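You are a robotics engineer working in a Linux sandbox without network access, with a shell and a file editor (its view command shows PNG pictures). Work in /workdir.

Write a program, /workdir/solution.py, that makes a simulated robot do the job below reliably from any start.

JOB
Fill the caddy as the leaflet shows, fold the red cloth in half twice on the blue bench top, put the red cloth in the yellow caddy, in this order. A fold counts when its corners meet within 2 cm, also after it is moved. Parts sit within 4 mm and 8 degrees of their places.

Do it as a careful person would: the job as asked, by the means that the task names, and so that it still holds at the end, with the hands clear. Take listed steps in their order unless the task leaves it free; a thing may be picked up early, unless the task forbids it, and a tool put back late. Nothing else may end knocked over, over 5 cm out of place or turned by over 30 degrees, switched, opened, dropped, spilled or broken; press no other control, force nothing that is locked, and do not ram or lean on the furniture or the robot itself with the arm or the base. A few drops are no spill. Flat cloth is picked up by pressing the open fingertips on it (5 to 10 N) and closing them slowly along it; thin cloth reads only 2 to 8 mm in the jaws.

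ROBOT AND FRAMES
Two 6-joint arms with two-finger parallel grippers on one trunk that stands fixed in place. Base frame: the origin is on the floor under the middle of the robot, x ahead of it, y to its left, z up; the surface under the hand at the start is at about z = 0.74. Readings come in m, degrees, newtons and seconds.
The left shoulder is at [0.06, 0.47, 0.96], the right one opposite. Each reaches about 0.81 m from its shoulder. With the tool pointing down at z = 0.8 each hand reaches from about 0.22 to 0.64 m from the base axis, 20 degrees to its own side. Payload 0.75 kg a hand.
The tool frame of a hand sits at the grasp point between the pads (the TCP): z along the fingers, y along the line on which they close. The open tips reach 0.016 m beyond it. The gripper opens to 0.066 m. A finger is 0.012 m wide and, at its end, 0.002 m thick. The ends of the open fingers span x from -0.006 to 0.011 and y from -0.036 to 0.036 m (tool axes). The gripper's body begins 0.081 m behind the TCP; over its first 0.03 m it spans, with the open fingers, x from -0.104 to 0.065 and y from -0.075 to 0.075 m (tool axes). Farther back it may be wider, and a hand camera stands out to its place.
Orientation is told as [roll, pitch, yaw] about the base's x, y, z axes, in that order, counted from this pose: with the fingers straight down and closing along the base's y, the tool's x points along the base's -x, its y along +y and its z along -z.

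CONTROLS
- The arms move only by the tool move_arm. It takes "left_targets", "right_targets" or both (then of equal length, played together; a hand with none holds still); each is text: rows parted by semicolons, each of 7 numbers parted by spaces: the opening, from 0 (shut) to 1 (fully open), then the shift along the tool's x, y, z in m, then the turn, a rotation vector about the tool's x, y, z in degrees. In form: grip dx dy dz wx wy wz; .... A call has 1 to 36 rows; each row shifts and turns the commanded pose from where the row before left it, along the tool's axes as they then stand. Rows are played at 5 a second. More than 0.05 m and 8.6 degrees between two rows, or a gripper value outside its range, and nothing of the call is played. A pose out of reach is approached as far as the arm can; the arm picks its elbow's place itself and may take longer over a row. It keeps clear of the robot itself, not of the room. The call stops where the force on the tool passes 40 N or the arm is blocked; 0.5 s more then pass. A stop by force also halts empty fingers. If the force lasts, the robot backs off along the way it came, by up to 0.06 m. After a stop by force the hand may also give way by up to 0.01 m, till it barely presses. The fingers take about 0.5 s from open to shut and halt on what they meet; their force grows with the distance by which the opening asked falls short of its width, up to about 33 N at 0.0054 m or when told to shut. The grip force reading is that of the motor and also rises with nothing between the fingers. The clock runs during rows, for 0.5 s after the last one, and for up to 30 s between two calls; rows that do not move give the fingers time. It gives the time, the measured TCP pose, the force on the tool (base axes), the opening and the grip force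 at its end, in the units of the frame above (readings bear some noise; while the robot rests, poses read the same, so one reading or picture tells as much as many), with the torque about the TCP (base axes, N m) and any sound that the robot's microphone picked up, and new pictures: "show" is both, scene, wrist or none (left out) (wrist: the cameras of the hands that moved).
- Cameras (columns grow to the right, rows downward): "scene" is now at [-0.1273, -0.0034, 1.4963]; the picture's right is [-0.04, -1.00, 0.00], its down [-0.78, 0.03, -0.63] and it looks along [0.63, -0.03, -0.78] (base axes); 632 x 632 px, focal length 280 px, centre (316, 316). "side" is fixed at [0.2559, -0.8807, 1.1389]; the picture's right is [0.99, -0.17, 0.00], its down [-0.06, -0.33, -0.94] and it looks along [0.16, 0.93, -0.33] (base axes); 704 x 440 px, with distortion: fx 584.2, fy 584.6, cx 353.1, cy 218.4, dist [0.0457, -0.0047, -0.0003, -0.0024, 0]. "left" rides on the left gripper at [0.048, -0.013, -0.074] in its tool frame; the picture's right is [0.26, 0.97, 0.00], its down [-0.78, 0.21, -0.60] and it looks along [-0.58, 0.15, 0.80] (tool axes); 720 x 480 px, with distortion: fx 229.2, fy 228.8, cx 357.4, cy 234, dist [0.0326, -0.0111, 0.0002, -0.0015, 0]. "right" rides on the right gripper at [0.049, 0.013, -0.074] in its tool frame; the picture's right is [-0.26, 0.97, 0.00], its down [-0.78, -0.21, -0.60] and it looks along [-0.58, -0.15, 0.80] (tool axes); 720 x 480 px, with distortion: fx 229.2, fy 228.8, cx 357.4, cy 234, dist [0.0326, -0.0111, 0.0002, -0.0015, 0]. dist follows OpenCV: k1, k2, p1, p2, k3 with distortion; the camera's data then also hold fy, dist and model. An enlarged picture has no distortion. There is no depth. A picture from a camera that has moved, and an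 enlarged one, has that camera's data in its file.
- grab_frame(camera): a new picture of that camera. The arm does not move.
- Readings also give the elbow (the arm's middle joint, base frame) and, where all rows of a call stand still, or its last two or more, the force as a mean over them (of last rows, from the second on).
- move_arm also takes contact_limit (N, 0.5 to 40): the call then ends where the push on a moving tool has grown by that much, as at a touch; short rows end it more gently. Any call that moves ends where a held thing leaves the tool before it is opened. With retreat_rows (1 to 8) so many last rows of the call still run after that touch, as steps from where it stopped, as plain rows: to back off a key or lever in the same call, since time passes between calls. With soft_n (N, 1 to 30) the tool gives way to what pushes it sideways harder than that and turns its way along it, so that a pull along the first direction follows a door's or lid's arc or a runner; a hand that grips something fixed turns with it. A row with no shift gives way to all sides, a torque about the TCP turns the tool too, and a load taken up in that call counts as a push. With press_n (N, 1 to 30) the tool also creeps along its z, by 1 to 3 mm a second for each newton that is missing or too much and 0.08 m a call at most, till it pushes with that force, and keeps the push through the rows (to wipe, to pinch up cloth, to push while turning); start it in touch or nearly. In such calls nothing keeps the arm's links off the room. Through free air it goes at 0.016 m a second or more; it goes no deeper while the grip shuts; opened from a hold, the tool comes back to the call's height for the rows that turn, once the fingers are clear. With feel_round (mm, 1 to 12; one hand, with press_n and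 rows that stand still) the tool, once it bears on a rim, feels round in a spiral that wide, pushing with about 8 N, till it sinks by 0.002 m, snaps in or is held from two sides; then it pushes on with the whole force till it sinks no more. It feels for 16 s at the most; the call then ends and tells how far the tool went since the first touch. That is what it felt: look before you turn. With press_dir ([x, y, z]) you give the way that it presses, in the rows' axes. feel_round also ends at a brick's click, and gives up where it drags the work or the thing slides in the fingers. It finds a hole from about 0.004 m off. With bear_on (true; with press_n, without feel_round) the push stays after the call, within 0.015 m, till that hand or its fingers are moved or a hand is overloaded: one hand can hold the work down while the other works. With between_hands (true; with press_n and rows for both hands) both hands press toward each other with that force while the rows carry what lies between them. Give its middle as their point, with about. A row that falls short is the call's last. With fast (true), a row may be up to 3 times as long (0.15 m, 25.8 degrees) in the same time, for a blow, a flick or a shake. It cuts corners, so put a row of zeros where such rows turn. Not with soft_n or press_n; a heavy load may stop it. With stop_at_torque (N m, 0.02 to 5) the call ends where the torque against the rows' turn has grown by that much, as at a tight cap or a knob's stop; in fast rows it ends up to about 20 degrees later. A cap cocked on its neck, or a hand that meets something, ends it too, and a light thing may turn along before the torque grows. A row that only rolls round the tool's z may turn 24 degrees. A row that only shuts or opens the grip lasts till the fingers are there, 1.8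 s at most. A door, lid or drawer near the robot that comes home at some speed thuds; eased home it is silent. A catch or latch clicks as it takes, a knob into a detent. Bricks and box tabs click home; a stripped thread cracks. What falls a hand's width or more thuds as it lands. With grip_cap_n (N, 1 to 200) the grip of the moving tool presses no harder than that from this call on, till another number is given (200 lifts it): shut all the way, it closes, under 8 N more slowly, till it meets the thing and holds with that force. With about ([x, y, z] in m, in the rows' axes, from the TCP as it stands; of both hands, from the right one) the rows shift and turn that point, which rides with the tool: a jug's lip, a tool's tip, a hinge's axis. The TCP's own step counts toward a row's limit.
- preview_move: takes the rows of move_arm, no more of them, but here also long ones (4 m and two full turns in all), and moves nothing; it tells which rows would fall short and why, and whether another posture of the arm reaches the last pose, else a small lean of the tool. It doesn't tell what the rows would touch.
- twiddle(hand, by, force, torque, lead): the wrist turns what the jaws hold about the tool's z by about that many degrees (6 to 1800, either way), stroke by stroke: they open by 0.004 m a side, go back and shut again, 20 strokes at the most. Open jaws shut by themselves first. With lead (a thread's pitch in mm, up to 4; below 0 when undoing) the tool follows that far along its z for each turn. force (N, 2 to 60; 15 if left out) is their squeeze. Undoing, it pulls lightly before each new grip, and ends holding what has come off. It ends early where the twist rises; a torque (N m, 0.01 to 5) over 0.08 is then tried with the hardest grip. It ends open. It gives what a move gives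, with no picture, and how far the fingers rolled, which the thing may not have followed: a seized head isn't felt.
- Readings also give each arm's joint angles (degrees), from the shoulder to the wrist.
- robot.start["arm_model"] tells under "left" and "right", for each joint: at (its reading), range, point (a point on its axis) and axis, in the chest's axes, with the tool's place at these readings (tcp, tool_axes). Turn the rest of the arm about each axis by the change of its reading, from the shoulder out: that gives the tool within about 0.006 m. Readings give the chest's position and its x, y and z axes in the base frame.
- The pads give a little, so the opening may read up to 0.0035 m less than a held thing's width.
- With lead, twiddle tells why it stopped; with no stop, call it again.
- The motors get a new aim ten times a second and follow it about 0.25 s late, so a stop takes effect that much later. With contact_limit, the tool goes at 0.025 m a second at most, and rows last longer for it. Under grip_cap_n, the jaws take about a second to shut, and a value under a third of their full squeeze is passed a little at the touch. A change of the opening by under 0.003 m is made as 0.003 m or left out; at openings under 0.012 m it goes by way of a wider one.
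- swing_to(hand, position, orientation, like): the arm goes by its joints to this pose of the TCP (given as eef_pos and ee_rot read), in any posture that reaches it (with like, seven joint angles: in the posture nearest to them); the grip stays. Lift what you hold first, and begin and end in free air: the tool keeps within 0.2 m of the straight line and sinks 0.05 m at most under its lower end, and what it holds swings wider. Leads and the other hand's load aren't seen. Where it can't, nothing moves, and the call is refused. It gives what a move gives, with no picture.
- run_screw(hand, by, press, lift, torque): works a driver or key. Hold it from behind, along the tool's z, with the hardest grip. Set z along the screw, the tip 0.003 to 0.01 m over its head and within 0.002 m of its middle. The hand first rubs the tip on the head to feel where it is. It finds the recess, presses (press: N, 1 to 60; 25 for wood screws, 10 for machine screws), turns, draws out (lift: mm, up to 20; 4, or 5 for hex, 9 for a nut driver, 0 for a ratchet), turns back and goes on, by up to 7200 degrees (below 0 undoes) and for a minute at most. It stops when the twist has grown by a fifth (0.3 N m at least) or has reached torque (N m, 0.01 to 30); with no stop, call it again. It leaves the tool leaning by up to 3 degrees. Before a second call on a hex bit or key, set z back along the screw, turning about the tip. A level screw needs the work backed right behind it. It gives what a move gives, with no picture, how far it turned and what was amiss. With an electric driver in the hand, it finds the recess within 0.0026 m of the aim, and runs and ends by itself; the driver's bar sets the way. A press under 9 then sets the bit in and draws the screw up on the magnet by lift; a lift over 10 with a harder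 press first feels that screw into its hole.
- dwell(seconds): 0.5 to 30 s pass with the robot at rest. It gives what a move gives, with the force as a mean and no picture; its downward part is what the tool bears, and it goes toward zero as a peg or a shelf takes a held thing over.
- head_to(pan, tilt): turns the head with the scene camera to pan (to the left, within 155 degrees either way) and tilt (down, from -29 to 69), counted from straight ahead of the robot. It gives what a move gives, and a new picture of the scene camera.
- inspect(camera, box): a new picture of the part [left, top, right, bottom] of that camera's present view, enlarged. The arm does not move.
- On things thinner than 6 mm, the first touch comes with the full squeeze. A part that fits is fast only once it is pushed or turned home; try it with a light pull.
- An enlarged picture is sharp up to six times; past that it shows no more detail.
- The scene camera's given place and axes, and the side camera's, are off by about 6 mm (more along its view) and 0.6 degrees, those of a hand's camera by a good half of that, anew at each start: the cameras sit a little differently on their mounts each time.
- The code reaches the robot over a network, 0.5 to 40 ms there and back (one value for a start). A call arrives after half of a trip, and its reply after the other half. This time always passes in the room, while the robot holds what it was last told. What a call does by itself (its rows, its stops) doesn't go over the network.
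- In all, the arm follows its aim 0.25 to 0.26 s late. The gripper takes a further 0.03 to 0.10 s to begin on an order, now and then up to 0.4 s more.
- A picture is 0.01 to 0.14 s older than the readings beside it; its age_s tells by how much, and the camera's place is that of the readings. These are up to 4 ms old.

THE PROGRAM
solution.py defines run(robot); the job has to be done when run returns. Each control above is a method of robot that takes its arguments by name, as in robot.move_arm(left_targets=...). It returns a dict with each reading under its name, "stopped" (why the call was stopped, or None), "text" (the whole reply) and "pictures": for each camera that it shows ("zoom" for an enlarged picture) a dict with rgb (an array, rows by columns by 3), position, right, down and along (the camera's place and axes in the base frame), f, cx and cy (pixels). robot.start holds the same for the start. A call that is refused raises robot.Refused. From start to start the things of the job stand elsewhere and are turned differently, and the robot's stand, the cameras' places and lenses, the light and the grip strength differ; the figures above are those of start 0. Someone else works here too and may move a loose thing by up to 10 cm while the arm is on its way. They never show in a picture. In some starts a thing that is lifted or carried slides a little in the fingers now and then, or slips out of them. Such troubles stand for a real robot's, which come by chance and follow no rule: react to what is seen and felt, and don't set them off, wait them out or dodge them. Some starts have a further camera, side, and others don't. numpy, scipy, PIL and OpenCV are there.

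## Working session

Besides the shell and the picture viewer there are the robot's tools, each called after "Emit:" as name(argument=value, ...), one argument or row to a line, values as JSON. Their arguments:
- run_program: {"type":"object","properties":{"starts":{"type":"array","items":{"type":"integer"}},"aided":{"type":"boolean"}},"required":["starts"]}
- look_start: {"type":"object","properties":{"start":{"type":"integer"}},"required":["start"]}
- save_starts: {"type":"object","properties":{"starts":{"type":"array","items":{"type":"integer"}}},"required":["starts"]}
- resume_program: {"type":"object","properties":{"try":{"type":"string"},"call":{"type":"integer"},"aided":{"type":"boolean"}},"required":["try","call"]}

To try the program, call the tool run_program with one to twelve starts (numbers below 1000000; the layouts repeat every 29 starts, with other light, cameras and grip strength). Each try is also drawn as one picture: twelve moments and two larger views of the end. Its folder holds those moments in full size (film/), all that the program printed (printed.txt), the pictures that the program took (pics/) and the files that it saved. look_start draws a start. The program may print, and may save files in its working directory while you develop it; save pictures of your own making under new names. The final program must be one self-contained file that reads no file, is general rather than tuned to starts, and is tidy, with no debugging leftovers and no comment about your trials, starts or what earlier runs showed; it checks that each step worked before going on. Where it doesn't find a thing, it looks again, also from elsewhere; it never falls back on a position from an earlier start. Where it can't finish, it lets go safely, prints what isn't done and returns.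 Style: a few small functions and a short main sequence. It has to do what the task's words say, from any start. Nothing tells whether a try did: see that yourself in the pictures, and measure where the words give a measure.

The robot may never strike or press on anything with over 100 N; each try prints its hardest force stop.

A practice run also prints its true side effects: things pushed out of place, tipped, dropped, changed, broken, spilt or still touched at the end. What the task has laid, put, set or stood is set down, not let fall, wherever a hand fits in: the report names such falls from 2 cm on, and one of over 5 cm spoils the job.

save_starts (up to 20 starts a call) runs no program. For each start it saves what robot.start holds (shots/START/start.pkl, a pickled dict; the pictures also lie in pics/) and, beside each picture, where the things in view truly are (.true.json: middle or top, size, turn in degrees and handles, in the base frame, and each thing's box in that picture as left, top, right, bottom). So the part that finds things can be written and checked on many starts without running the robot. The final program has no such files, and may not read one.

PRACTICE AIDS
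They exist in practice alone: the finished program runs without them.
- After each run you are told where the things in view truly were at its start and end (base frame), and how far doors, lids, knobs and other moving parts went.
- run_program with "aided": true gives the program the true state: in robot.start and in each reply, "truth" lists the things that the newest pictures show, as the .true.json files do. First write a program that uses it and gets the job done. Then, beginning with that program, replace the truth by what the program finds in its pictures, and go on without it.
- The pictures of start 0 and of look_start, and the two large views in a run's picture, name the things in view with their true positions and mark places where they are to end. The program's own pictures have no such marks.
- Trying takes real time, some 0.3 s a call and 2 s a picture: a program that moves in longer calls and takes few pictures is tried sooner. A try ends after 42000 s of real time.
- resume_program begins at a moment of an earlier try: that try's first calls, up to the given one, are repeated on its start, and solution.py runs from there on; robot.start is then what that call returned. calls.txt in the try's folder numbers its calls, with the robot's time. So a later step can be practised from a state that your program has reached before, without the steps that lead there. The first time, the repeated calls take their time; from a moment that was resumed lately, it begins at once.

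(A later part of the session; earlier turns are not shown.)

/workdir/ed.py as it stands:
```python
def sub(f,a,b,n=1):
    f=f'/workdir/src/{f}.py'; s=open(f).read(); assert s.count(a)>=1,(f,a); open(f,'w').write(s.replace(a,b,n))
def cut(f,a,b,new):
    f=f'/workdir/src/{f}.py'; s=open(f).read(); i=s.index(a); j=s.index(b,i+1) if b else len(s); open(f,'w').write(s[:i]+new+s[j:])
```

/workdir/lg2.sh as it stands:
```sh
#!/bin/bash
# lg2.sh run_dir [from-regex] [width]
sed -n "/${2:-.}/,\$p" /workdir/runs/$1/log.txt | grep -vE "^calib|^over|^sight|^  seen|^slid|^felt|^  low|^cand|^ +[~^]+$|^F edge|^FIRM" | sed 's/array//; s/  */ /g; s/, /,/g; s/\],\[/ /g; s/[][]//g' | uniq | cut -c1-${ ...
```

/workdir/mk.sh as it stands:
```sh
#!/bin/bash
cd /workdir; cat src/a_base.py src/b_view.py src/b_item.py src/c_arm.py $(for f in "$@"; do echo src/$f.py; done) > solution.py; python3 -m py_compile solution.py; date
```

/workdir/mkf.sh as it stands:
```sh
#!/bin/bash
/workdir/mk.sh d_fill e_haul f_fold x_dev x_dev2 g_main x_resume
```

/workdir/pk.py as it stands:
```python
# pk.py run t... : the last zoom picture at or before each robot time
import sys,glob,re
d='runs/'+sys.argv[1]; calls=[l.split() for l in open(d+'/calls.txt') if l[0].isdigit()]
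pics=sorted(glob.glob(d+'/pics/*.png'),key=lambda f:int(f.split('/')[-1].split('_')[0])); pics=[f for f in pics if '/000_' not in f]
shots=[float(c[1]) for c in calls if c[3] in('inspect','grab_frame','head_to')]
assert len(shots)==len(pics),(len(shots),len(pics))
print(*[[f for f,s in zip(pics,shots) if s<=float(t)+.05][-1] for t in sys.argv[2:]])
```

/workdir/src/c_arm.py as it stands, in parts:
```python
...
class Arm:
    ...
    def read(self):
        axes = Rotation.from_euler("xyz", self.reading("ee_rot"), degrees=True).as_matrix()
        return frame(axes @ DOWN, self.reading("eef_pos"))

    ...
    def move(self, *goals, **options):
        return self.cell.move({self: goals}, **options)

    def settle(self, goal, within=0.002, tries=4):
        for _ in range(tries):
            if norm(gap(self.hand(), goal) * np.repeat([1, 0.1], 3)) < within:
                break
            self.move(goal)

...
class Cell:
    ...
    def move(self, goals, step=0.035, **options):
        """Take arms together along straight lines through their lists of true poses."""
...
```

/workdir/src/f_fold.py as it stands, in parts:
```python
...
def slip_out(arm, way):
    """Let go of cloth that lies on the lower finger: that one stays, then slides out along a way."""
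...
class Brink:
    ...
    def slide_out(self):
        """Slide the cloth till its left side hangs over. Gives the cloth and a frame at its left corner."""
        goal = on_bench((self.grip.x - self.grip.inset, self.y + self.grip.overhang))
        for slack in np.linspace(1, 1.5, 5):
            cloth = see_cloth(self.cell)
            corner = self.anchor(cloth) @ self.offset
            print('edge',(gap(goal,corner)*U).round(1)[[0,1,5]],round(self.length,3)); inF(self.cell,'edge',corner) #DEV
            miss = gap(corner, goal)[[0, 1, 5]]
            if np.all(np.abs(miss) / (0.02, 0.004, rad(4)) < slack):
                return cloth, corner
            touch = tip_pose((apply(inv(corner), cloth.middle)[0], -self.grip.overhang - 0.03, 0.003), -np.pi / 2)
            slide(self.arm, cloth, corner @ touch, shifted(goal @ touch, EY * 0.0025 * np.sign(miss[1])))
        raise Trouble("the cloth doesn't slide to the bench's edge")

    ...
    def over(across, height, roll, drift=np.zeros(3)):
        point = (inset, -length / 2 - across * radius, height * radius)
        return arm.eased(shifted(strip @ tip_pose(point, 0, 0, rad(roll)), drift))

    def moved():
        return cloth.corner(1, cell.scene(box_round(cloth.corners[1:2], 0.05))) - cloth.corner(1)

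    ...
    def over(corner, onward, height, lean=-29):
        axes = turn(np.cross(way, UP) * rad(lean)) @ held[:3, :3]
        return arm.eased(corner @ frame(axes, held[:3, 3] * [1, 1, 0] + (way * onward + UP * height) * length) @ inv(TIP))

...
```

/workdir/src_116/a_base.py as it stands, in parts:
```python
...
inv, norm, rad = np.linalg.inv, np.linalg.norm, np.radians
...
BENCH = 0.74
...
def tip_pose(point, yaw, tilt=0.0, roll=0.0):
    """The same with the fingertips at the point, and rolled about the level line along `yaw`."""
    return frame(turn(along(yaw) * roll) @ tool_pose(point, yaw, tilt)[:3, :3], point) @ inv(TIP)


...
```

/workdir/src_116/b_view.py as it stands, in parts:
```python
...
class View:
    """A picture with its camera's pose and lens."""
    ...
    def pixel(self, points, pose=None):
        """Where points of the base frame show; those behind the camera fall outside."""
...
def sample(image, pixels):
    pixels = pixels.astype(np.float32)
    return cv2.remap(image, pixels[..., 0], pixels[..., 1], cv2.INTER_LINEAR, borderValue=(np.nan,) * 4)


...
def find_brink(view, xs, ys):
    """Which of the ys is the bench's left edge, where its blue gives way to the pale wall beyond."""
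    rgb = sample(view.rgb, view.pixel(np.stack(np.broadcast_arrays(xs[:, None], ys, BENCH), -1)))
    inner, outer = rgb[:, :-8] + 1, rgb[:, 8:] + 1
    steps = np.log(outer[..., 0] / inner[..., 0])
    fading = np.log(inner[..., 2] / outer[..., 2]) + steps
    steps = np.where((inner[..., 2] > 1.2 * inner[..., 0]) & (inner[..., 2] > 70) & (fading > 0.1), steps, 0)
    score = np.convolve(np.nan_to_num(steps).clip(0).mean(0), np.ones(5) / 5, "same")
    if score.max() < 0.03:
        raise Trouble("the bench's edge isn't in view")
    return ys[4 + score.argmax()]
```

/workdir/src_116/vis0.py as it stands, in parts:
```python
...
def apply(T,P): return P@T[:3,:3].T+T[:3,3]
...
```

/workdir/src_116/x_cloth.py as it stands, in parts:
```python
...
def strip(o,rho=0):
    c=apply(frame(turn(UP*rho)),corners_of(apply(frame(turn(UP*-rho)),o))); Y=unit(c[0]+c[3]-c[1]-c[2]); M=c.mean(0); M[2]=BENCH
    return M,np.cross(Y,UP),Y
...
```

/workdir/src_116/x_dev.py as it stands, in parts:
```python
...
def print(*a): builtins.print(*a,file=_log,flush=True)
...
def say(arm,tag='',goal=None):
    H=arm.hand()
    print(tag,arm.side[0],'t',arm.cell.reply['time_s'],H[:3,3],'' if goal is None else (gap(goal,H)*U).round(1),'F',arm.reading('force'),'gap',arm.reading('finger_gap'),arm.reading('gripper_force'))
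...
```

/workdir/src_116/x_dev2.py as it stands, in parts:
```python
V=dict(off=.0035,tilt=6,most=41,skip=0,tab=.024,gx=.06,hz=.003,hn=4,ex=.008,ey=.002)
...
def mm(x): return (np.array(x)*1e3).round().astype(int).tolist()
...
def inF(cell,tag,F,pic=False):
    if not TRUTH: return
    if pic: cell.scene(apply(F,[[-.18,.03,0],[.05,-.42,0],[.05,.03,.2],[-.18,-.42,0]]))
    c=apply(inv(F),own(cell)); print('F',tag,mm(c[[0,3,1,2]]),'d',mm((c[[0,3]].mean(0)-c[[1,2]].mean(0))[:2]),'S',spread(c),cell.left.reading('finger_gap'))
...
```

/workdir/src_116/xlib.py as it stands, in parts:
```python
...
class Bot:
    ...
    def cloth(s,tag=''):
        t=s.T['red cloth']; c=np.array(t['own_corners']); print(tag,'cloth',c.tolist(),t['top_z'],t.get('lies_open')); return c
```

```bash
cd /workdir && cat t50.py | head -20; cat > t62.py <<'E'
from t50 import *
import json,glob,re
from PIL import Image
def load(f):
    d=json.load(open(f[:-4]+'.json')); d['rgb']=np.array(Image.open(f).convert('RGB')); return View(d)
def fb(view,xs,ys,k):
    rgb = sample(view.rgb, view.pixel(np.stack(np.broadcast_arrays(xs[:, None], ys, BENCH), -1)))
    inner, outer = rgb[:, :-8] + 1, rgb[:, 8:] + 1
    steps = np.log(outer[..., 0] / inner[..., 0])
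    fading = np.log(inner[..., 2] / outer[..., 2]) + steps
    steps = np.where((inner[..., 2] > k * inner[..., 0]) & (inner[..., 2] > 70) & (fading > 0.1), steps, 0)
    score = np.convolve(np.nan_to_num(steps).clip(0).mean(0), np.ones(5) / 5, "same")
    i=score.argmax(); other=score[np.abs(np.arange(len(score))-i)>15].max()
    return ys[4+i],score.max(),other,np.nanmedian(inner[:,i-3,2]/inner[:,i-3,0]),np.nanmedian(outer[:,i+3,2]/outer[:,i+3,0])
for d in sorted(glob.glob('runs/11[057]_*')+glob.glob('runs/103_*')):
    L=open(d+'/log.txt').read(); b=re.findall(r'brink (\S+)',L)
    if 'SAVE fold1' not in L: continue
    t=float(re.search(r'SAVE fold1 (\S+)',L)[1])
    import subprocess
    fs=[f for f in sorted(glob.glob(d+'/pics/*_scene.png'))]
    ref=subprocess.check_output(['python3','pk.py',d[5:],str(t+1.1)],text=True).split()
    f=[x for x in fs if x.split('/')[-1]<=(ref or ['999'])[-1].split('/')[-1]][-1]
    v=load(f); xs=np.arange(.33,.49,.004); ys=np.arange(.3,1.1,.001)
    print(d[5:],b[:1],*[np.round(fb(v,xs,ys,k),3)[:n].tolist() for k,n in ((1.2,3),(1.0,5))])
E
python3 t62.py 2>&1 | tail -50
```

```text
import sys,pickle,types
src=''.join(open(f'/workdir/src/{n}.py').read() for n in 'a_base b_view b_item c_arm d_fill e_haul f_fold'.split())
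exec(src)
np.set_printoptions(precision=3,suppress=True,linewidth=170)
def unpack(d):
    v=View.__new__(View); v.rgb=cv2.imdecode(d['rgb'],1).astype(np.float32); v.pose=v.told=d['pose']; v.focal=d['focal']; v.centre=d['centre']; v.dist=d['dist']; return v
def loads(f):
    f=open(f,'rb')
    while True:
        try: yield pickle.load(f)
        except EOFError: return
if __name__=='__main__':
  for s in sys.argv[1:]:
    for d in loads(f'runs/{s}/pinch.pkl'):
        c=Cloth(unpack(d['before'])); print(s,c.corners[:,:2].tolist())
        for near,far,side in ((0,3,1),(1,2,-1)):
            outward,farward=c.leftward*side,unit(c.corners[far]-c.corners[near])
            p=c.corners[[near,far]].mean(0)-outward*.036
            print(side,(c.rim(p,farward)-p)@farward,(c.rim(p,-farward)-p)@farward)
        cv2.imwrite('v/a.png',c.view.rgb[...,::-1])
103_start13 ['0.7823'] [0.779, 0.302, 0.006] [0.779, 0.302, 0.01, 1.71, 1.261]
103_start19 ['0.6214'] [0.615, 0.269, 0.0] [0.615, 0.269, 0.0, 1.367, 1.012]
103_start20 ['0.6823'] [0.675, 0.288, 0.0] [0.676, 0.294, 0.006, 1.353, 0.993]
103_start21 ['0.5767'] [0.575, 0.243, 0.001] [0.577, 0.255, 0.006, 1.369, 0.962]
103_start22 ['0.6324'] [0.632, 0.251, 0.003] [0.632, 0.251, 0.005, 1.396, 1.051]
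103_start23 ['0.6513'] [0.642, 0.295, 0.0] [0.643, 0.301, 0.001, 1.367, 0.979]
103_start24 ['0.7247'] [0.724, 0.277, 0.006] [0.724, 0.277, 0.008, 1.577, 1.178]
103_start26 ['0.7318'] [0.729, 0.309, 0.0] [0.729, 0.309, 0.002, 1.501, 1.076]
103_start28 ['0.6129'] [0.607, 0.301, 0.0] [0.607, 0.301, 0.0, 1.599, 1.144]
103_start5 ['0.7304'] [0.734, 0.301, 0.002] [0.734, 0.301, 0.005, 1.441, 1.057]
110_start0 ['0.7336'] [0.723, 0.214, 0.0] [0.726, 0.272, 0.0, 1.273, 0.94]
110_start1 ['0.7161'] [0.708, 0.319, 0.003] [0.708, 0.319, 0.005, 1.426, 1.027]
110_start10 ['0.7325'] [0.717, 0.267, 0.0] [0.717, 0.267, 0.001, 1.493, 1.12]
110_start11 ['0.7159'] [0.703, 0.29, 0.0] [0.703, 0.29, 0.0, 1.413, 1.043]
110_start19 ['0.6211'] [0.615, 0.267, 0.003] [0.615, 0.267, 0.005, 1.369, 1.01]
110_start20 ['0.6827'] [0.675, 0.284, 0.0] [0.676, 0.293, 0.0, 1.345, 0.991]
110_start26 ['0.7324'] [0.729, 0.306, 0.006] [0.729, 0.306, 0.012, 1.505, 1.077]
110_start28 ['0.6128'] [0.608, 0.302, 0.006] [0.608, 0.302, 0.013, 1.577, 1.135]
110_start3 ['0.7172'] [0.709, 0.296, 0.002] [0.71, 0.298, 0.003, 1.359, 1.008]
110_start6 ['0.5346'] [0.541, 0.24, 0.002] [0.541, 0.24, 0.005, 1.431, 1.021]
110_start8 ['0.7774'] [0.77, 0.265, 0.0] [0.773, 0.337, 0.004, 1.26, 0.943]
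110_start9 ['0.6345'] [0.647, 0.241, 0.001] [0.649, 0.252, 0.004, 1.353, 1.016]
115_start147 ['0.7156'] [0.709, 0.324, 0.007] [0.709, 0.324, 0.009, 1.506, 1.076]
115_start150 ['0.7175'] [0.719, 0.272, 0.003] [0.72, 0.281, 0.007, 1.352, 1.002]
115_start152 ['0.5871'] [0.591, 0.249, 0.009] [0.591, 0.249, 0.012, 1.653, 1.185]
115_start157 ['0.5281'] [0.529, 0.212, 0.0] [0.529, 0.212, 0.0, 1.547, 1.089]
115_start159 ['0.631'] [0.625, 0.105, 0.0] [0.631, 0.294, 0.005, 1.184, 0.859]
115_start160 ['0.628'] [0.626, 0.253, 0.003] [0.627, 0.263, 0.008, 1.328, 0.966]
115_start161 ['0.629'] [0.624, 0.304, 0.005] [0.624, 0.304, 0.005, 1.405, 1.016]
115_start162 ['0.7318'] [0.729, 0.26, 0.0] [0.732, 0.296, 0.002, 1.279, 0.958]
115_start163 ['0.7298'] [0.722, 0.256, 0.0] [0.725, 0.294, 0.005, 1.271, 0.956]
115_start169 ['0.7166'] [0.717, 0.209, 0.0] [0.722, 0.295, 0.004, 1.221, 0.926]
115_start170 ['0.7229'] [0.721, 0.257, 0.0] [0.721, 0.257, 0.003, 1.398, 1.066]
117_start157 ['0.5281'] [0.528, 0.216, 0.003] [0.528, 0.216, 0.008, 1.573, 1.102]
117_start159 ['0.6308'] [0.625, 0.112, 0.0] [0.631, 0.298, 0.0, 1.182, 0.859]
117_start161 ['0.6292'] [0.624, 0.298, 0.0] [0.624, 0.298, 0.0, 1.398, 1.016]
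117_start162 ['0.7306'] [0.729, 0.26, 0.0] [0.732, 0.297, 0.0, 1.283, 0.958]
117_start172 ['0.7286'] [0.734, 0.299, 0.003] [0.734, 0.299, 0.005, 1.473, 1.044]
117_start176 ['0.7367'] [0.736, 0.281, 0.0] [0.737, 0.286, 0.005, 1.36, 1.006]
117_start177 ['0.7253'] [0.72, 0.295, 0.0] [0.72, 0.295, 0.005, 1.379, 1.036]
117_start179 ['0.7215'] [0.721, 0.321, 0.0] [0.721, 0.321, 0.007, 1.393, 1.019]
117_start180 [] [0.504, 0.08, 0.0] [0.51, 0.197, 0.0, 1.174, 0.849]
117_start182 ['0.7719'] [0.769, 0.252, 0.0] [0.771, 0.278, 0.0, 1.28, 0.99]
117_start187 ['0.775'] [0.778, 0.318, 0.004] [0.778, 0.318, 0.005, 1.426, 1.059]
```

Emit:
resume_program(
  try="117_start161",
  call=400,
  aided=true,
)

```text
start 161: the program ran to its end; ended at 497 s after 75 calls; force stops 0; side effects: none; picture: runs/118_start161/film.png
truly, at the start (base frame, m): red capped bottle middle [0.245, -0.377, 0.782], turned -179.0 degrees; green capped bottle middle [0.29, -0.186, 0.782], turned -55.0 degrees; blue capped bottle middle [0.268, -0.467, 0.782], turned 67.0 degrees; purple capped bottle middle [0.285, -0.256, 0.782], turned -70.0 degrees; small spirit bottle middle [0.296, -0.33, 0.785], turned 51.0 degrees; thermometer case middle [0.594, -0.124, 0.807], turned -88.0 degrees; black labelling marker middle [0.593, -0.076, 0.807], turned -88.0 degrees; red cloth middle [0.383, 0.118, 0.741], its own corners [[0.239, 0.324, 0.741], [0.221, -0.058, 0.742], [0.518, -0.081, 0.741], [0.537, 0.3, 0.741]], 100% lying open; blue bench top top [0.56, 0.005, 0.74], turned -90.0 degrees; yellow caddy top [0.521, -0.32, 0.745], turned -121.0 degrees; yellow caddy middle [0.507, -0.344, 0.757], turned -121.0 degrees; pen stand middle [0.593, -0.1, 0.755], turned -88.0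 degrees; leaflet middle [0.765, 0.106, 0.873], turned -94.0 degrees
truly, at the end (base frame, m): red capped bottle middle [0.371, -0.38, 0.787], turned 171.0 degrees; green capped bottle middle [0.41, -0.404, 0.787], turned -94.0 degrees; blue capped bottle middle [0.452, -0.428, 0.787], turned 77.0 degrees; purple capped bottle middle [0.491, -0.451, 0.787], turned -110.0 degrees; small spirit bottle middle [0.525, -0.47, 0.789], turned 51.0 degrees; thermometer case middle [0.558, -0.471, 0.807], turned -158.0 degrees; black labelling marker middle [0.541, -0.501, 0.808], turned -128.0 degrees; red cloth middle [0.361, 0.371, 0.746], its own corners [[0.419, 0.275, 0.746], [0.427, 0.286, 0.741], [0.429, 0.273, 0.742], [0.426, 0.278, 0.745]], 27% lying open; blue bench top top [0.56, 0.005, 0.74], turned -90.0 degrees; yellow caddy top [0.521, -0.32, 0.745], turned -121.0 degrees
```

Emit:
resume_program(
  try="115_start159",
  call=356,
  aided=true,
)

```text
start 159: the program ran to its end; ended at 462 s after 84 calls; force stops 0; side effects: none; picture: runs/119_start159/film.png
truly, at the start (base frame, m): red capped bottle middle [0.285, -0.339, 0.782], turned -99.0 degrees; green capped bottle middle [0.22, -0.378, 0.782], turned 176.0 degrees; blue capped bottle middle [0.285, -0.238, 0.782], turned -159.0 degrees; purple capped bottle middle [0.408, -0.484, 0.782], turned 85.0 degrees; small spirit bottle middle [0.252, -0.16, 0.785], turned 67.0 degrees; thermometer case middle [0.606, -0.09, 0.807], turned -92.0 degrees; black labelling marker middle [0.608, -0.042, 0.807], turned -92.0 degrees; red cloth middle [0.387, 0.146, 0.741], its own corners [[0.242, 0.352, 0.741], [0.225, -0.031, 0.742], [0.523, -0.053, 0.741], [0.54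, 0.328, 0.741]], 100% lying open; blue bench top top [0.56, 0.005, 0.74], turned -90.0 degrees; yellow caddy top [0.455, -0.272, 0.745], turned -90.0 degrees; yellow caddy middle [0.455, -0.3, 0.757], turned -90.0 degrees; pen stand middle [0.607, -0.066, 0.755], turned -92.0 degrees; leaflet middle [0.76, 0.035, 0.873], turned -87.0 degrees
truly, at the end (base frame, m): red capped bottle middle [0.356, -0.4, 0.787], turned -118.0 degrees; green capped bottle middle [0.403, -0.4, 0.787], turned 156.0 degrees; blue capped bottle middle [0.45, -0.399, 0.787], turned 160.0 degrees; purple capped bottle middle [0.497, -0.399, 0.787], turned 95.0 degrees; small spirit bottle middle [0.534, -0.4, 0.789], turned -33.0 degrees; thermometer case middle [0.563, -0.383, 0.807], turned -141.0 degrees; black labelling marker middle [0.564, -0.417, 0.808], turned -92.0 degrees; red cloth middle [0.38, 0.369, 0.745], its own corners [[0.445, 0.27, 0.75], [0.449, 0.288, 0.741], [0.439, 0.272, 0.742], [0.449, 0.282, 0.743]], 28% lying open; blue bench top top [0.56, 0.005, 0.74], turned -90.0 degrees; yellow caddy top [0.455, -0.272, 0.745], turned -90.0 degrees
```

Emit:
resume_program(
  try="117_start157",
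  call=324,
  aided=true,
)

```text
start 157: the program ran to its end; ended at 411 s after 71 calls; force stops 3, the hardest at 40 N; side effects: none; picture: runs/120_start157/film.png
truly, at the start (base frame, m): red capped bottle middle [0.269, -0.446, 0.782], turned -63.0 degrees; green capped bottle middle [0.274, -0.356, 0.782], turned -107.0 degrees; blue capped bottle middle [0.263, -0.554, 0.782], turned -49.0 degrees; purple capped bottle middle [0.42, -0.227, 0.782], turned 9.0 degrees; small spirit bottle middle [0.35, -0.222, 0.785], turned 122.0 degrees; thermometer case middle [0.643, -0.229, 0.807], turned -94.0 degrees; black labelling marker middle [0.646, -0.181, 0.807], turned -94.0 degrees; red cloth middle [0.415, 0.072, 0.741], its own corners [[0.259, 0.269, 0.741], [0.263, -0.113, 0.742], [0.562, -0.119, 0.741], [0.558, 0.263, 0.741]], 100% lying open; blue bench top top [0.56, -0.095, 0.74], turned -90.0 degrees; yellow caddy top [0.467, -0.477, 0.745], turned 75.0 degrees; yellow caddy middle [0.474, -0.45, 0.757], turned 75.0 degrees; leaflet middle [0.682, 0.089, 0.873], turned -89.0 degrees; pen stand middle [0.645, -0.205, 0.755], turned -94.0 degrees
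truly, at the end (base frame, m): red capped bottle middle [0.595, -0.38, 0.787], turned -23.0 degrees; green capped bottle middle [0.551, -0.367, 0.787], turned -87.0 degrees; blue capped bottle middle [0.505, -0.355, 0.787], turned 21.0 degrees; purple capped bottle middle [0.46, -0.342, 0.787], turned 0.0 degrees; small spirit bottle middle [0.424, -0.334, 0.789], turned 101.0 degrees; thermometer case middle [0.388, -0.344, 0.808], turned -94.0 degrees; black labelling marker middle [0.399, -0.307, 0.807], turned -102.0 degrees; red cloth middle [0.389, 0.196, 0.742], its own corners [[0.452, 0.397, 0.741], [0.446, 0.038, 0.741], [0.461, 0.005, 0.741], [0.457, 0.381, 0.743]], 53% lying open; blue bench top top [0.56, -0.095, 0.74], turned -90.0 degrees; yellow caddy top [0.467, -0.477, 0.745], turned 75.0 degrees; yellow caddy middle [0.474, -0.45, 0.757], turned 75.0 degrees
```

```bash
cd /workdir; for r in 118_start161 119_start159 120_start157; do echo == $r; grep -E "^(F (shut|mid|laid|fold2)|drift|STOP|JOB|brink|off|felt|C see|.*trying)" runs/$r/log.txt | cut -c1-170; done; grep -n "stops" src/f_fold.py | head
```

```text
== 118_start161
JOB 0 117_start161 {'file': 'fold1', 'do': 'persist(cell, second_fold, persist(cell, Brink, END_GRIP))', 'V': {}}
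C see 418.9 [459, 387, 1] rel [[5, -381, 0], [8, -394, 1], [7, -11, 1]] S 394 pairs 13 13 0.758 0.53 
brink 0.6292
felt [-0. -1.] [1, 2, -2] [-4.3, -3.3, 16.0]
felt [-1. -0.] [1, 0, 1] [7.2, 14.5, -11.0]
off l t 433.3 [0.393 0.65  0.746] [ 0.6 -2.7  4.9  0.1 -0.7  0. ] F [-5.1, -5.9, -0.5] gap 0.0 23.2
C see 439.2 [459, 387, 1] rel [[5, -381, 0], [8, -394, 1], [7, -11, 1]] S 394 pairs 13 13 0.758 0.53 
felt [-0. -1.] [-1, 0, -3] [1.1, 0.5, 9.8]
felt [-0. -1.] [2, -2, 0] [-1.1, -0.5, 4.5]
C see 459.7 [430, 658, -13] rel [[-2, -378, 14], [0, -390, 15], [6, -8, 13]] S 390 pairs 16 12 0.758 0.54 
F shut [[-18, -2, 17], [-8, -12, 17], [-8, -378, 1], [-6, -390, 2]] d [-6, 377] S 388 0.0024
drift [0, 3, 0] [-1, 3, 0] 0.391
F mid [[-17, -347, 66], [-16, -353, 47], [-8, -378, 1], [-6, -390, 2]] d [-10, 34] S 78 0.0023
drift [0, 3, 0] [-1, 3, 0] 0.391
F mid [[-14, -363, 48], [-10, -362, 38], [-8, -378, 1], [-6, -391, 2]] d [-5, 22] S 54 0.0023
drift [0, 3, 0] [-1, 3, 0] 0.391
F mid [[-14, -376, 40], [-9, -374, 31], [-8, -378, 1], [-6, -391, 2]] d [-5, 9] S 42 0.0023
drift [0, 3, 0] [-2, 3, 0] 0.391
F mid [[-15, -385, 26], [-10, -383, 16], [-8, -378, 1], [-6, -391, 2]] d [-6, 0] S 27 0.0023
drift [0, 3, 0] [-2, 3, 0] 0.391
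F mid [[-17, -385, 24], [-12, -384, 14], [-8, -378, 1], [-6, -391, 2]] d [-7, 0] S 26 0.0023
F laid [[-16, -385, 29], [-10, -383, 20], [-8, -378, 1], [-6, -391, 2]] d [-6, 0] S 30 0.0023
F fold2 [[-16, -389, 6], [-9, -386, 5], [-8, -378, 1], [-6, -391, 2]] d [-5, -3] S 14 0.0266
== 119_start159
JOB 1 115_start159 {'file': 'fold1', 'do': 'persist(cell, second_fold, persist(cell, Brink, END_GRIP))', 'V': {}}
C see 375.6 [473, 395, 1] rel [[5, -382, 0], [-6, -398, 0], [4, -17, 2]] S 398 pairs 18 19 0.759 0.52 
brink 0.6307
felt [-0. -1.] [1, 1, -3] [-2.2, -4.6, 8.4]
felt [-0. -1.] [1, 2, 0] [-0.8, -1.9, 10.4]
felt [-1. -0.] [2, -1, 2] [3.4, 11.7, -10.5]
off l t 396.2 [0.397 0.652 0.75 ] [ 4.1 -2.1  9.1  0.7 -0.9 -0.6] F [-5.5, -5.2, 1.0] gap 0.0 24.1
C see 401.8 [473, 395, 1] rel [[5, -382, 0], [-6, -398, 0], [4, -17, 2]] S 398 pairs 18 19 0.759 0.52 
felt [-0. -1.] [1, 0, -3] [-3.6, 1.0, 3.8]
felt [-0. -1.] [0, 0, -2] [-1.8, 0.4, 5.4]
C see 424.6 [439, 668, -13] rel [[3, -379, 14], [-9, -394, 14], [4, -13, 13]] S 394 pairs 19 19 0.759 0.53 
F shut [[-8, 4, 19], [0, -11, 18], [1, -373, 1], [-10, -388, 1]] d [0, 377] S 392 0.0024
drift [0, 3, 0] [0, 3, 0] 0.394
F mid [[-7, -347, 61], [-6, -341, 49], [1, -373, 1], [-10, -388, 1]] d [-2, 36] S 73 0.0024
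drift [0, 3, 0] [0, 3, 0] 0.394
F mid [[-3, -362, 50], [-2, -356, 38], [1, -373, 1], [-10, -388, 1]] d [2, 22] S 56 0.0024
drift [0, 3, 0] [0, 3, 0] 0.394
F mid [[-4, -377, 39], [-2, -371, 26], [1, -373, 1], [-10, -388, 1]] d [1, 7] S 40 0.0024
drift [0, 3, 0] [0, 2, 0] 0.394
F mid [[-3, -386, 26], [-1, -378, 16], [1, -373, 1], [-9, -389, 1]] d [2, -1] S 28 0.0024
drift [0, 3, 0] [0, 2, 0] 0.394
F mid [[-4, -387, 26], [-1, -378, 16], [2, -374, 1], [-9, -389, 1]] d [1, -1] S 29 0.0024
F laid [[-4, -387, 25], [-2, -379, 15], [2, -374, 1], [-9, -389, 1]] d [1, -1] S 28 0.0024
F fold2 [[-4, -389, 10], [0, -377, 3], [0, -371, 1], [-10, -387, 2]] d [3, -4] S 21 0.0265
== 120_start157
JOB 5 110_start9 {'file': 'fold1', 'do': 'persist(cell, second_fold, persist(cell, Brink, END_GRIP))', 'V': {}}
C see 347.7 [464, 397, 1] rel [[-4, -359, 0], [11, -392, 0], [5, -16, 2]] S 392 pairs 17 36 0.759 0.53 
brink 0.516
felt [-0. -1.] [-1, 2, -5] [-3.4, -2.5, 6.9]
felt [-0. -1.] [2, 3, 0] [-1.4, 0.0, 8.1]
STOP 366.4 stopped in row 3 (left hand): the force on the tool passed its limit at 40 N (the readings [([0.3824, 0.5437, 0.7336], [-3.1, -1.9, -0.1])]
stopped in row 3 (left hand): the force on the tool passed its limit at 40 N (the readings are from after the stop); the commanded pose is now the measured one; trying ag
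C see 373.0 [464, 397, 1] rel [[-4, -359, 0], [11, -392, 0], [5, -16, 2]] S 392 pairs 17 36 0.759 0.53 
brink 0.516
felt [-0. -1.] [1, 0, 0] [-3.4, -3.4, 13.4]
STOP 387.0 stopped in row 4 (left hand): the force on the tool passed its limit at 40 N (the readings [([0.3819, 0.5437, 0.7335], [-4.3, -1.9, 1.6])]
stopped in row 4 (left hand): the force on the tool passed its limit at 40 N (the readings are from after the stop); the commanded pose is now the measured one; trying ag
C see 393.4 [464, 397, 1] rel [[-4, -359, 0], [11, -392, 0], [5, -16, 2]] S 392 pairs 17 36 0.759 0.53 
brink 0.516
felt [-0. -1.] [2, 1, 0] [-3.6, -3.6, 12.1]
STOP 407.2 stopped in row 3 (left hand): the force on the tool passed its limit at 40 N (the readings [([0.3823, 0.5437, 0.7326], [-4.0, -2.8, 1.7])]
stopped in row 3 (left hand): the force on the tool passed its limit at 40 N (the readings are from after the stop); the commanded pose is now the measured one; trying ag
167:    def go(*stops):
169:                         for line, x, z, roll in stops] for arm in poses}, step=0.02)
326:    for stop in V.get('stops',((0.88, 0.22), (0.96, 0.16), (1, 0.09), (1, 0.09),(1,.09))):
```

```bash
cd /workdir && export PYTHONPATH=/workdir && python3 - <<'E'
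from ed import *
sub('b_view','(inner[..., 2] > 1.2 * inner[..., 0]) & (inner[..., 2] > 70) & (fading > 0.1)','(inner[..., 2] > np.maximum(inner[..., 0], 70)) & (fading > 0.1)')
cut('f_fold','''    for stop in V.get('stops\'''','''    slip_out(arm, -strip[:3, 1])''','''    for across, height in ((0.88, 0.22), (0.96, 0.16), (1, 0.09), (1, 0.09)):
        goal = over(across, height, 45, moved() + offset)
        print('drift',mm(drawn_in),mm((goal-over(across,height,45))[:3,3]),round(length,3)); across<.9 and inF(cell,'mid',strip) #DEV
        arm.move(goal, step=0.015)
    arm.settle(goal, 0.002, 2)
    say(arm,'laid',goal); inF(cell,'laid',strip,1) #DEV
''')
E
sed -n '/^def second_fold/,/^# ---/p' src/f_fold.py; ./lg2.sh 117_start179 "SAVE fold1" 150 | sed -n 1,24p; ./mkf.sh
```

```text
def second_fold(cell, brink):
    """Take the left end of the once folded cloth by its faces and lay it over on the right end."""
    arm, inset, length, (cloth, strip) = cell.left, brink.grip.inset, brink.length, brink.slide_out()
    radius = length / 2 - brink.tab(strip)

    def over(across, height, roll, drift=np.zeros(3)):
        point = (inset, -length / 2 - across * radius, height * radius)
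        return arm.eased(shifted(strip @ tip_pose(point, 0, 0, rad(roll)), drift))

    def moved():
        return cloth.corner(1, cell.scene(box_round(cloth.corners[1:2], 0.05))) - cloth.corner(1)

    align(arm, over(1, 0, 45), cloth, apply(strip, (-0.035, 0.035 - length, 0.002)), strip[:3, 0], -strip[:3, 1])
    landing = arm.errors
    arm.move(shifted(arm.hand(), UP * 0.07))
    brink.take(cloth, strip)
    drawn_in = moved() * [-1, 1, 0]     # by the closing fingers
    arm.move(over(-0.97, 0.08, -38), over(-0.88, 0.22, -38), over(-0.6, 0.42, -20), over(-0.3, 0.48, 5), over(0, 0.48, 30), step=0.02)
    print('switch',(gap(arm.hand(),arm.hand(None,landing))*U).round(1)) #DEV
    arm.errors = landing
    arm.move(over(0.3, 0.44, 45), over(0.55, 0.38, 45), over(0.75, 0.3, 45), step=0.02)
    offset = drawn_in * (norm(drawn_in) > 0.004) + strip[:3, :3] @ [0.003, 0.0015, 0]
    for across, height in ((0.88, 0.22), (0.96, 0.16), (1, 0.09), (1, 0.09)):
        goal = over(across, height, 45, moved() + offset)
        print('drift',mm(drawn_in),mm((goal-over(across,height,45))[:3,3]),round(length,3)); across<.9 and inF(cell,'mid',strip) #DEV
        arm.move(goal, step=0.015)
    arm.settle(goal, 0.002, 2)
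    say(arm,'laid',goal); inF(cell,'laid',strip,1) #DEV
    slip_out(arm, -strip[:3, 1])
    arm.park(); inF(cell,'fold2',strip,1) #DEV


# ---------------------------------------------------------------- putting the cloth in the caddy
SAVE fold1 365.2
C see 366.2 458,403,1 rel 4,-382,0 6,-392,1 2,-13,2 S 392 pairs 13 10 0.759 0.53 
brink 0.7215
off l t 380.8 0.398 0.746 0.752  5.2 0.8 11.8 1. -1.4 -0.3 F -7.9,-10.1,2.1 gap 0.0 18.7
C see 386.6 458,403,1 rel 4,-382,0 6,-392,1 2,-13,2 S 392 pairs 13 10 0.759 0.53 
edge  17.3 -356.9 0.5 0.389
C see 408.8 430,749,-7 rel 0,-381,8 1,-390,9 2,-11,10 S 390 pairs 15 9 0.759 0.54 
edge -8.6 -8.5 -0.2 0.389
C see 427.3 438,751,-28 rel -3,-368,29 -1,-378,30 2,-1,18 S 379 pairs 18 10 0.759 0.52 
edge  0.3 6.1 -0.6 0.389
C see 444.5 435,752,-27 rel 0,-369,28 2,-379,29 2,-1,18 S 380 pairs 18 10 0.759 0.52 
edge -2. 6.2 -0.3 0.389
C see 461.9 435,753,-26 rel 0,-370,27 2,-380,28 1,-3,17 S 381 pairs 17 10 0.759 0.53 
edge -2.7 6.2 -0.1 0.389
the cloth doesn't slide to the bench's edge; trying again
C see 479.4 434,754,-22 rel 1,-372,23 3,-381,24 2,-5,15 S 382 pairs 16 9 0.759 0.53 
C see 480.5 434,754,-22 rel 1,-372,23 3,-381,24 2,-5,15 S 382 pairs 16 9 0.759 0.53 
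edge -4.5 6.2 0.2 0.389
C see 493.9 435,754,-22 rel 0,-372,23 2,-381,24 1,-5,15 S 382 pairs 16 9 0.759 0.53 
edge -4.2 6. 0.1 0.389
C see 507.3 435,754,-21 rel 0,-372,22 2,-381,23 2,-5,14 S 382 pairs 15 9 0.759 0.53 
edge -3.5 5.9 -0.  0.389
C see 520.6 434,754,-21 rel 1,-372,22 3,-381,23 2,-5,14 S 382 pairs 15 9 0.759 0.53 
edge -4.2 5.9 0.1 0.389
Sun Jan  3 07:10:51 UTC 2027
```

```bash
cd /workdir && export PYTHONPATH=/workdir && python3 - <<'E'
from ed import *
sub('f_fold','''            touch = tip_pose((apply(inv(corner), cloth.middle)[0], -self.grip.overhang - 0.03, 0.003), -np.pi / 2)
''','''            lead = self.grip.overhang + 0.03 if miss[1] > 0 else self.length - 0.04     # pushed cloth would buckle
            touch = tip_pose((apply(inv(corner), cloth.middle)[0], -lead, 0.003), -np.pi / 2)
''')
sub('f_fold','for slack in np.linspace(1, 1.5, 5):','for slack in np.linspace(1, 1.8, 5):')
E
grep -h "^edge" runs/11[057]_*/log.txt | python3 -c "
import sys,re
out=[]
for l in sys.stdin:
    v=[float(x) for x in re.findall(r'-?\d+\.?\d*',l)]
    out.append(('\n' if abs(v[1])>40 else '')+f'{v[0]:.0f},{v[1]:.0f},{v[2]:.0f}')
print(' '.join(out).replace('\n',' | '))"; ./mkf.sh
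```

```text
 | 30,-373,-0 6,-5,-1 -5,-4,1  | -11,-212,8 0,-1,-0  | 35,-368,-3 2,-3,-1  | -10,-211,6 -5,-5,0 -8,-5,1 -6,-5,0 -10,-7,0 -4,-4,-0  | 25,-370,0 -2,-6,-1 -0,-4,-1 -2,-3,-1  | -9,-206,7 -9,-6,1 -11,-5,0 -8,-3,1  | 24,-356,-0 -3,-4,-1 1,-1,-1  | -18,-198,10 -4,-2,0  | 34,-267,-1 2,-1,-1  | -10,-208,10 -5,3,1  | 25,-336,-3 -4,-12,-1 -5,2,-0  | -13,-196,7 -4,2,1  | 25,-352,1 -0,-2,-0  | -14,-208,8 -10,-8,1 -5,-5,0 -6,-3,-0  | 32,-256,-0 -1,-2,1  | 2,-210,5 -7,1,1  | 28,-353,-1 -3,-8,-0 -1,-2,-1  | -14,-212,8 -0,2,1  | 39,-174,0 5,-0,-0  | -13,-200,5 -2,5,0 -6,-2,1  | 28,-413,-0 -1,-2,-0  | -12,-197,-1 -5,-0,0  | 32,-276,0 -7,-4,-2 -8,-4,-2 2,-5,-3 2,-0,-3  | -4,-199,7 1,0,-0  | 24,-356,1 -5,-5,-1 -4,-0,-1  | -15,-202,5 -8,0,1  | 29,-363,0 1,2,-0  | -6,-192,2 -10,-5,2 -12,-4,1  | 23,-229,0 3,-7,-2 -2,-1,-1  | -8,-198,6 -2,-2,1  | 22,-170,1 -1,1,1  | -51,-260,36 -5,7,-0 -9,0,3 125,-24,-35 61,16,-30 -26,-6,7 -11,5,0 -4,13,-6 -5,4,-2  | 28,-275,-0 -8,-3,-1  | -15,-209,6 -3,1,0  | 26,-274,1 -2,2,-0  | -12,-209,9 -2,2,0  | 29,-272,-0 -1,-5,-1 -2,-1,-0  | -9,-208,4 -5,1,1  | 28,-375,-1 1,-3,-1  | -13,-201,6 -4,-2,0  | 29,-364,0 3,-6,-2 -4,-3,-0  | -15,-201,8 -10,-0,1  | 30,-336,-0 3,-3,-2  | -12,-209,6 -6,-2,1  | 26,-360,-1 6,-3,-2  | -12,-205,6 -2,1,0  | 17,-171,1 -1,2,1  | -15,-206,10 -6,1,1  | 20,-275,-0 -8,-3,-1  | 22,-276,-0 -1,-2,-1  | 2,-208,-0 -8,-2,1  | 21,-378,-0 1,-3,-1  | -5,-199,3 -6,-2,1  | 16,-349,1 -3,-0,-1  | 24,-380,-1 -4,3,-0  | -26,-200,13 -11,-0,0  | 22,-355,-1 -2,1,-1  | -7,-200,5 -11,-2,1  | 17,-357,0 -9,-8,-0 0,6,-1 -2,6,-0 -3,6,-0 -4,6,0 -4,6,0 -4,6,-0 -4,6,0 -4,6,0  | -9,-195,4 -12,-4,2 -6,-1,1  | 16,-412,0 -3,-9,-4 -4,-5,-3  | -12,-202,8 -7,-3,1  | 23,-399,-1 1,-4,-1
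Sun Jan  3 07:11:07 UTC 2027
```

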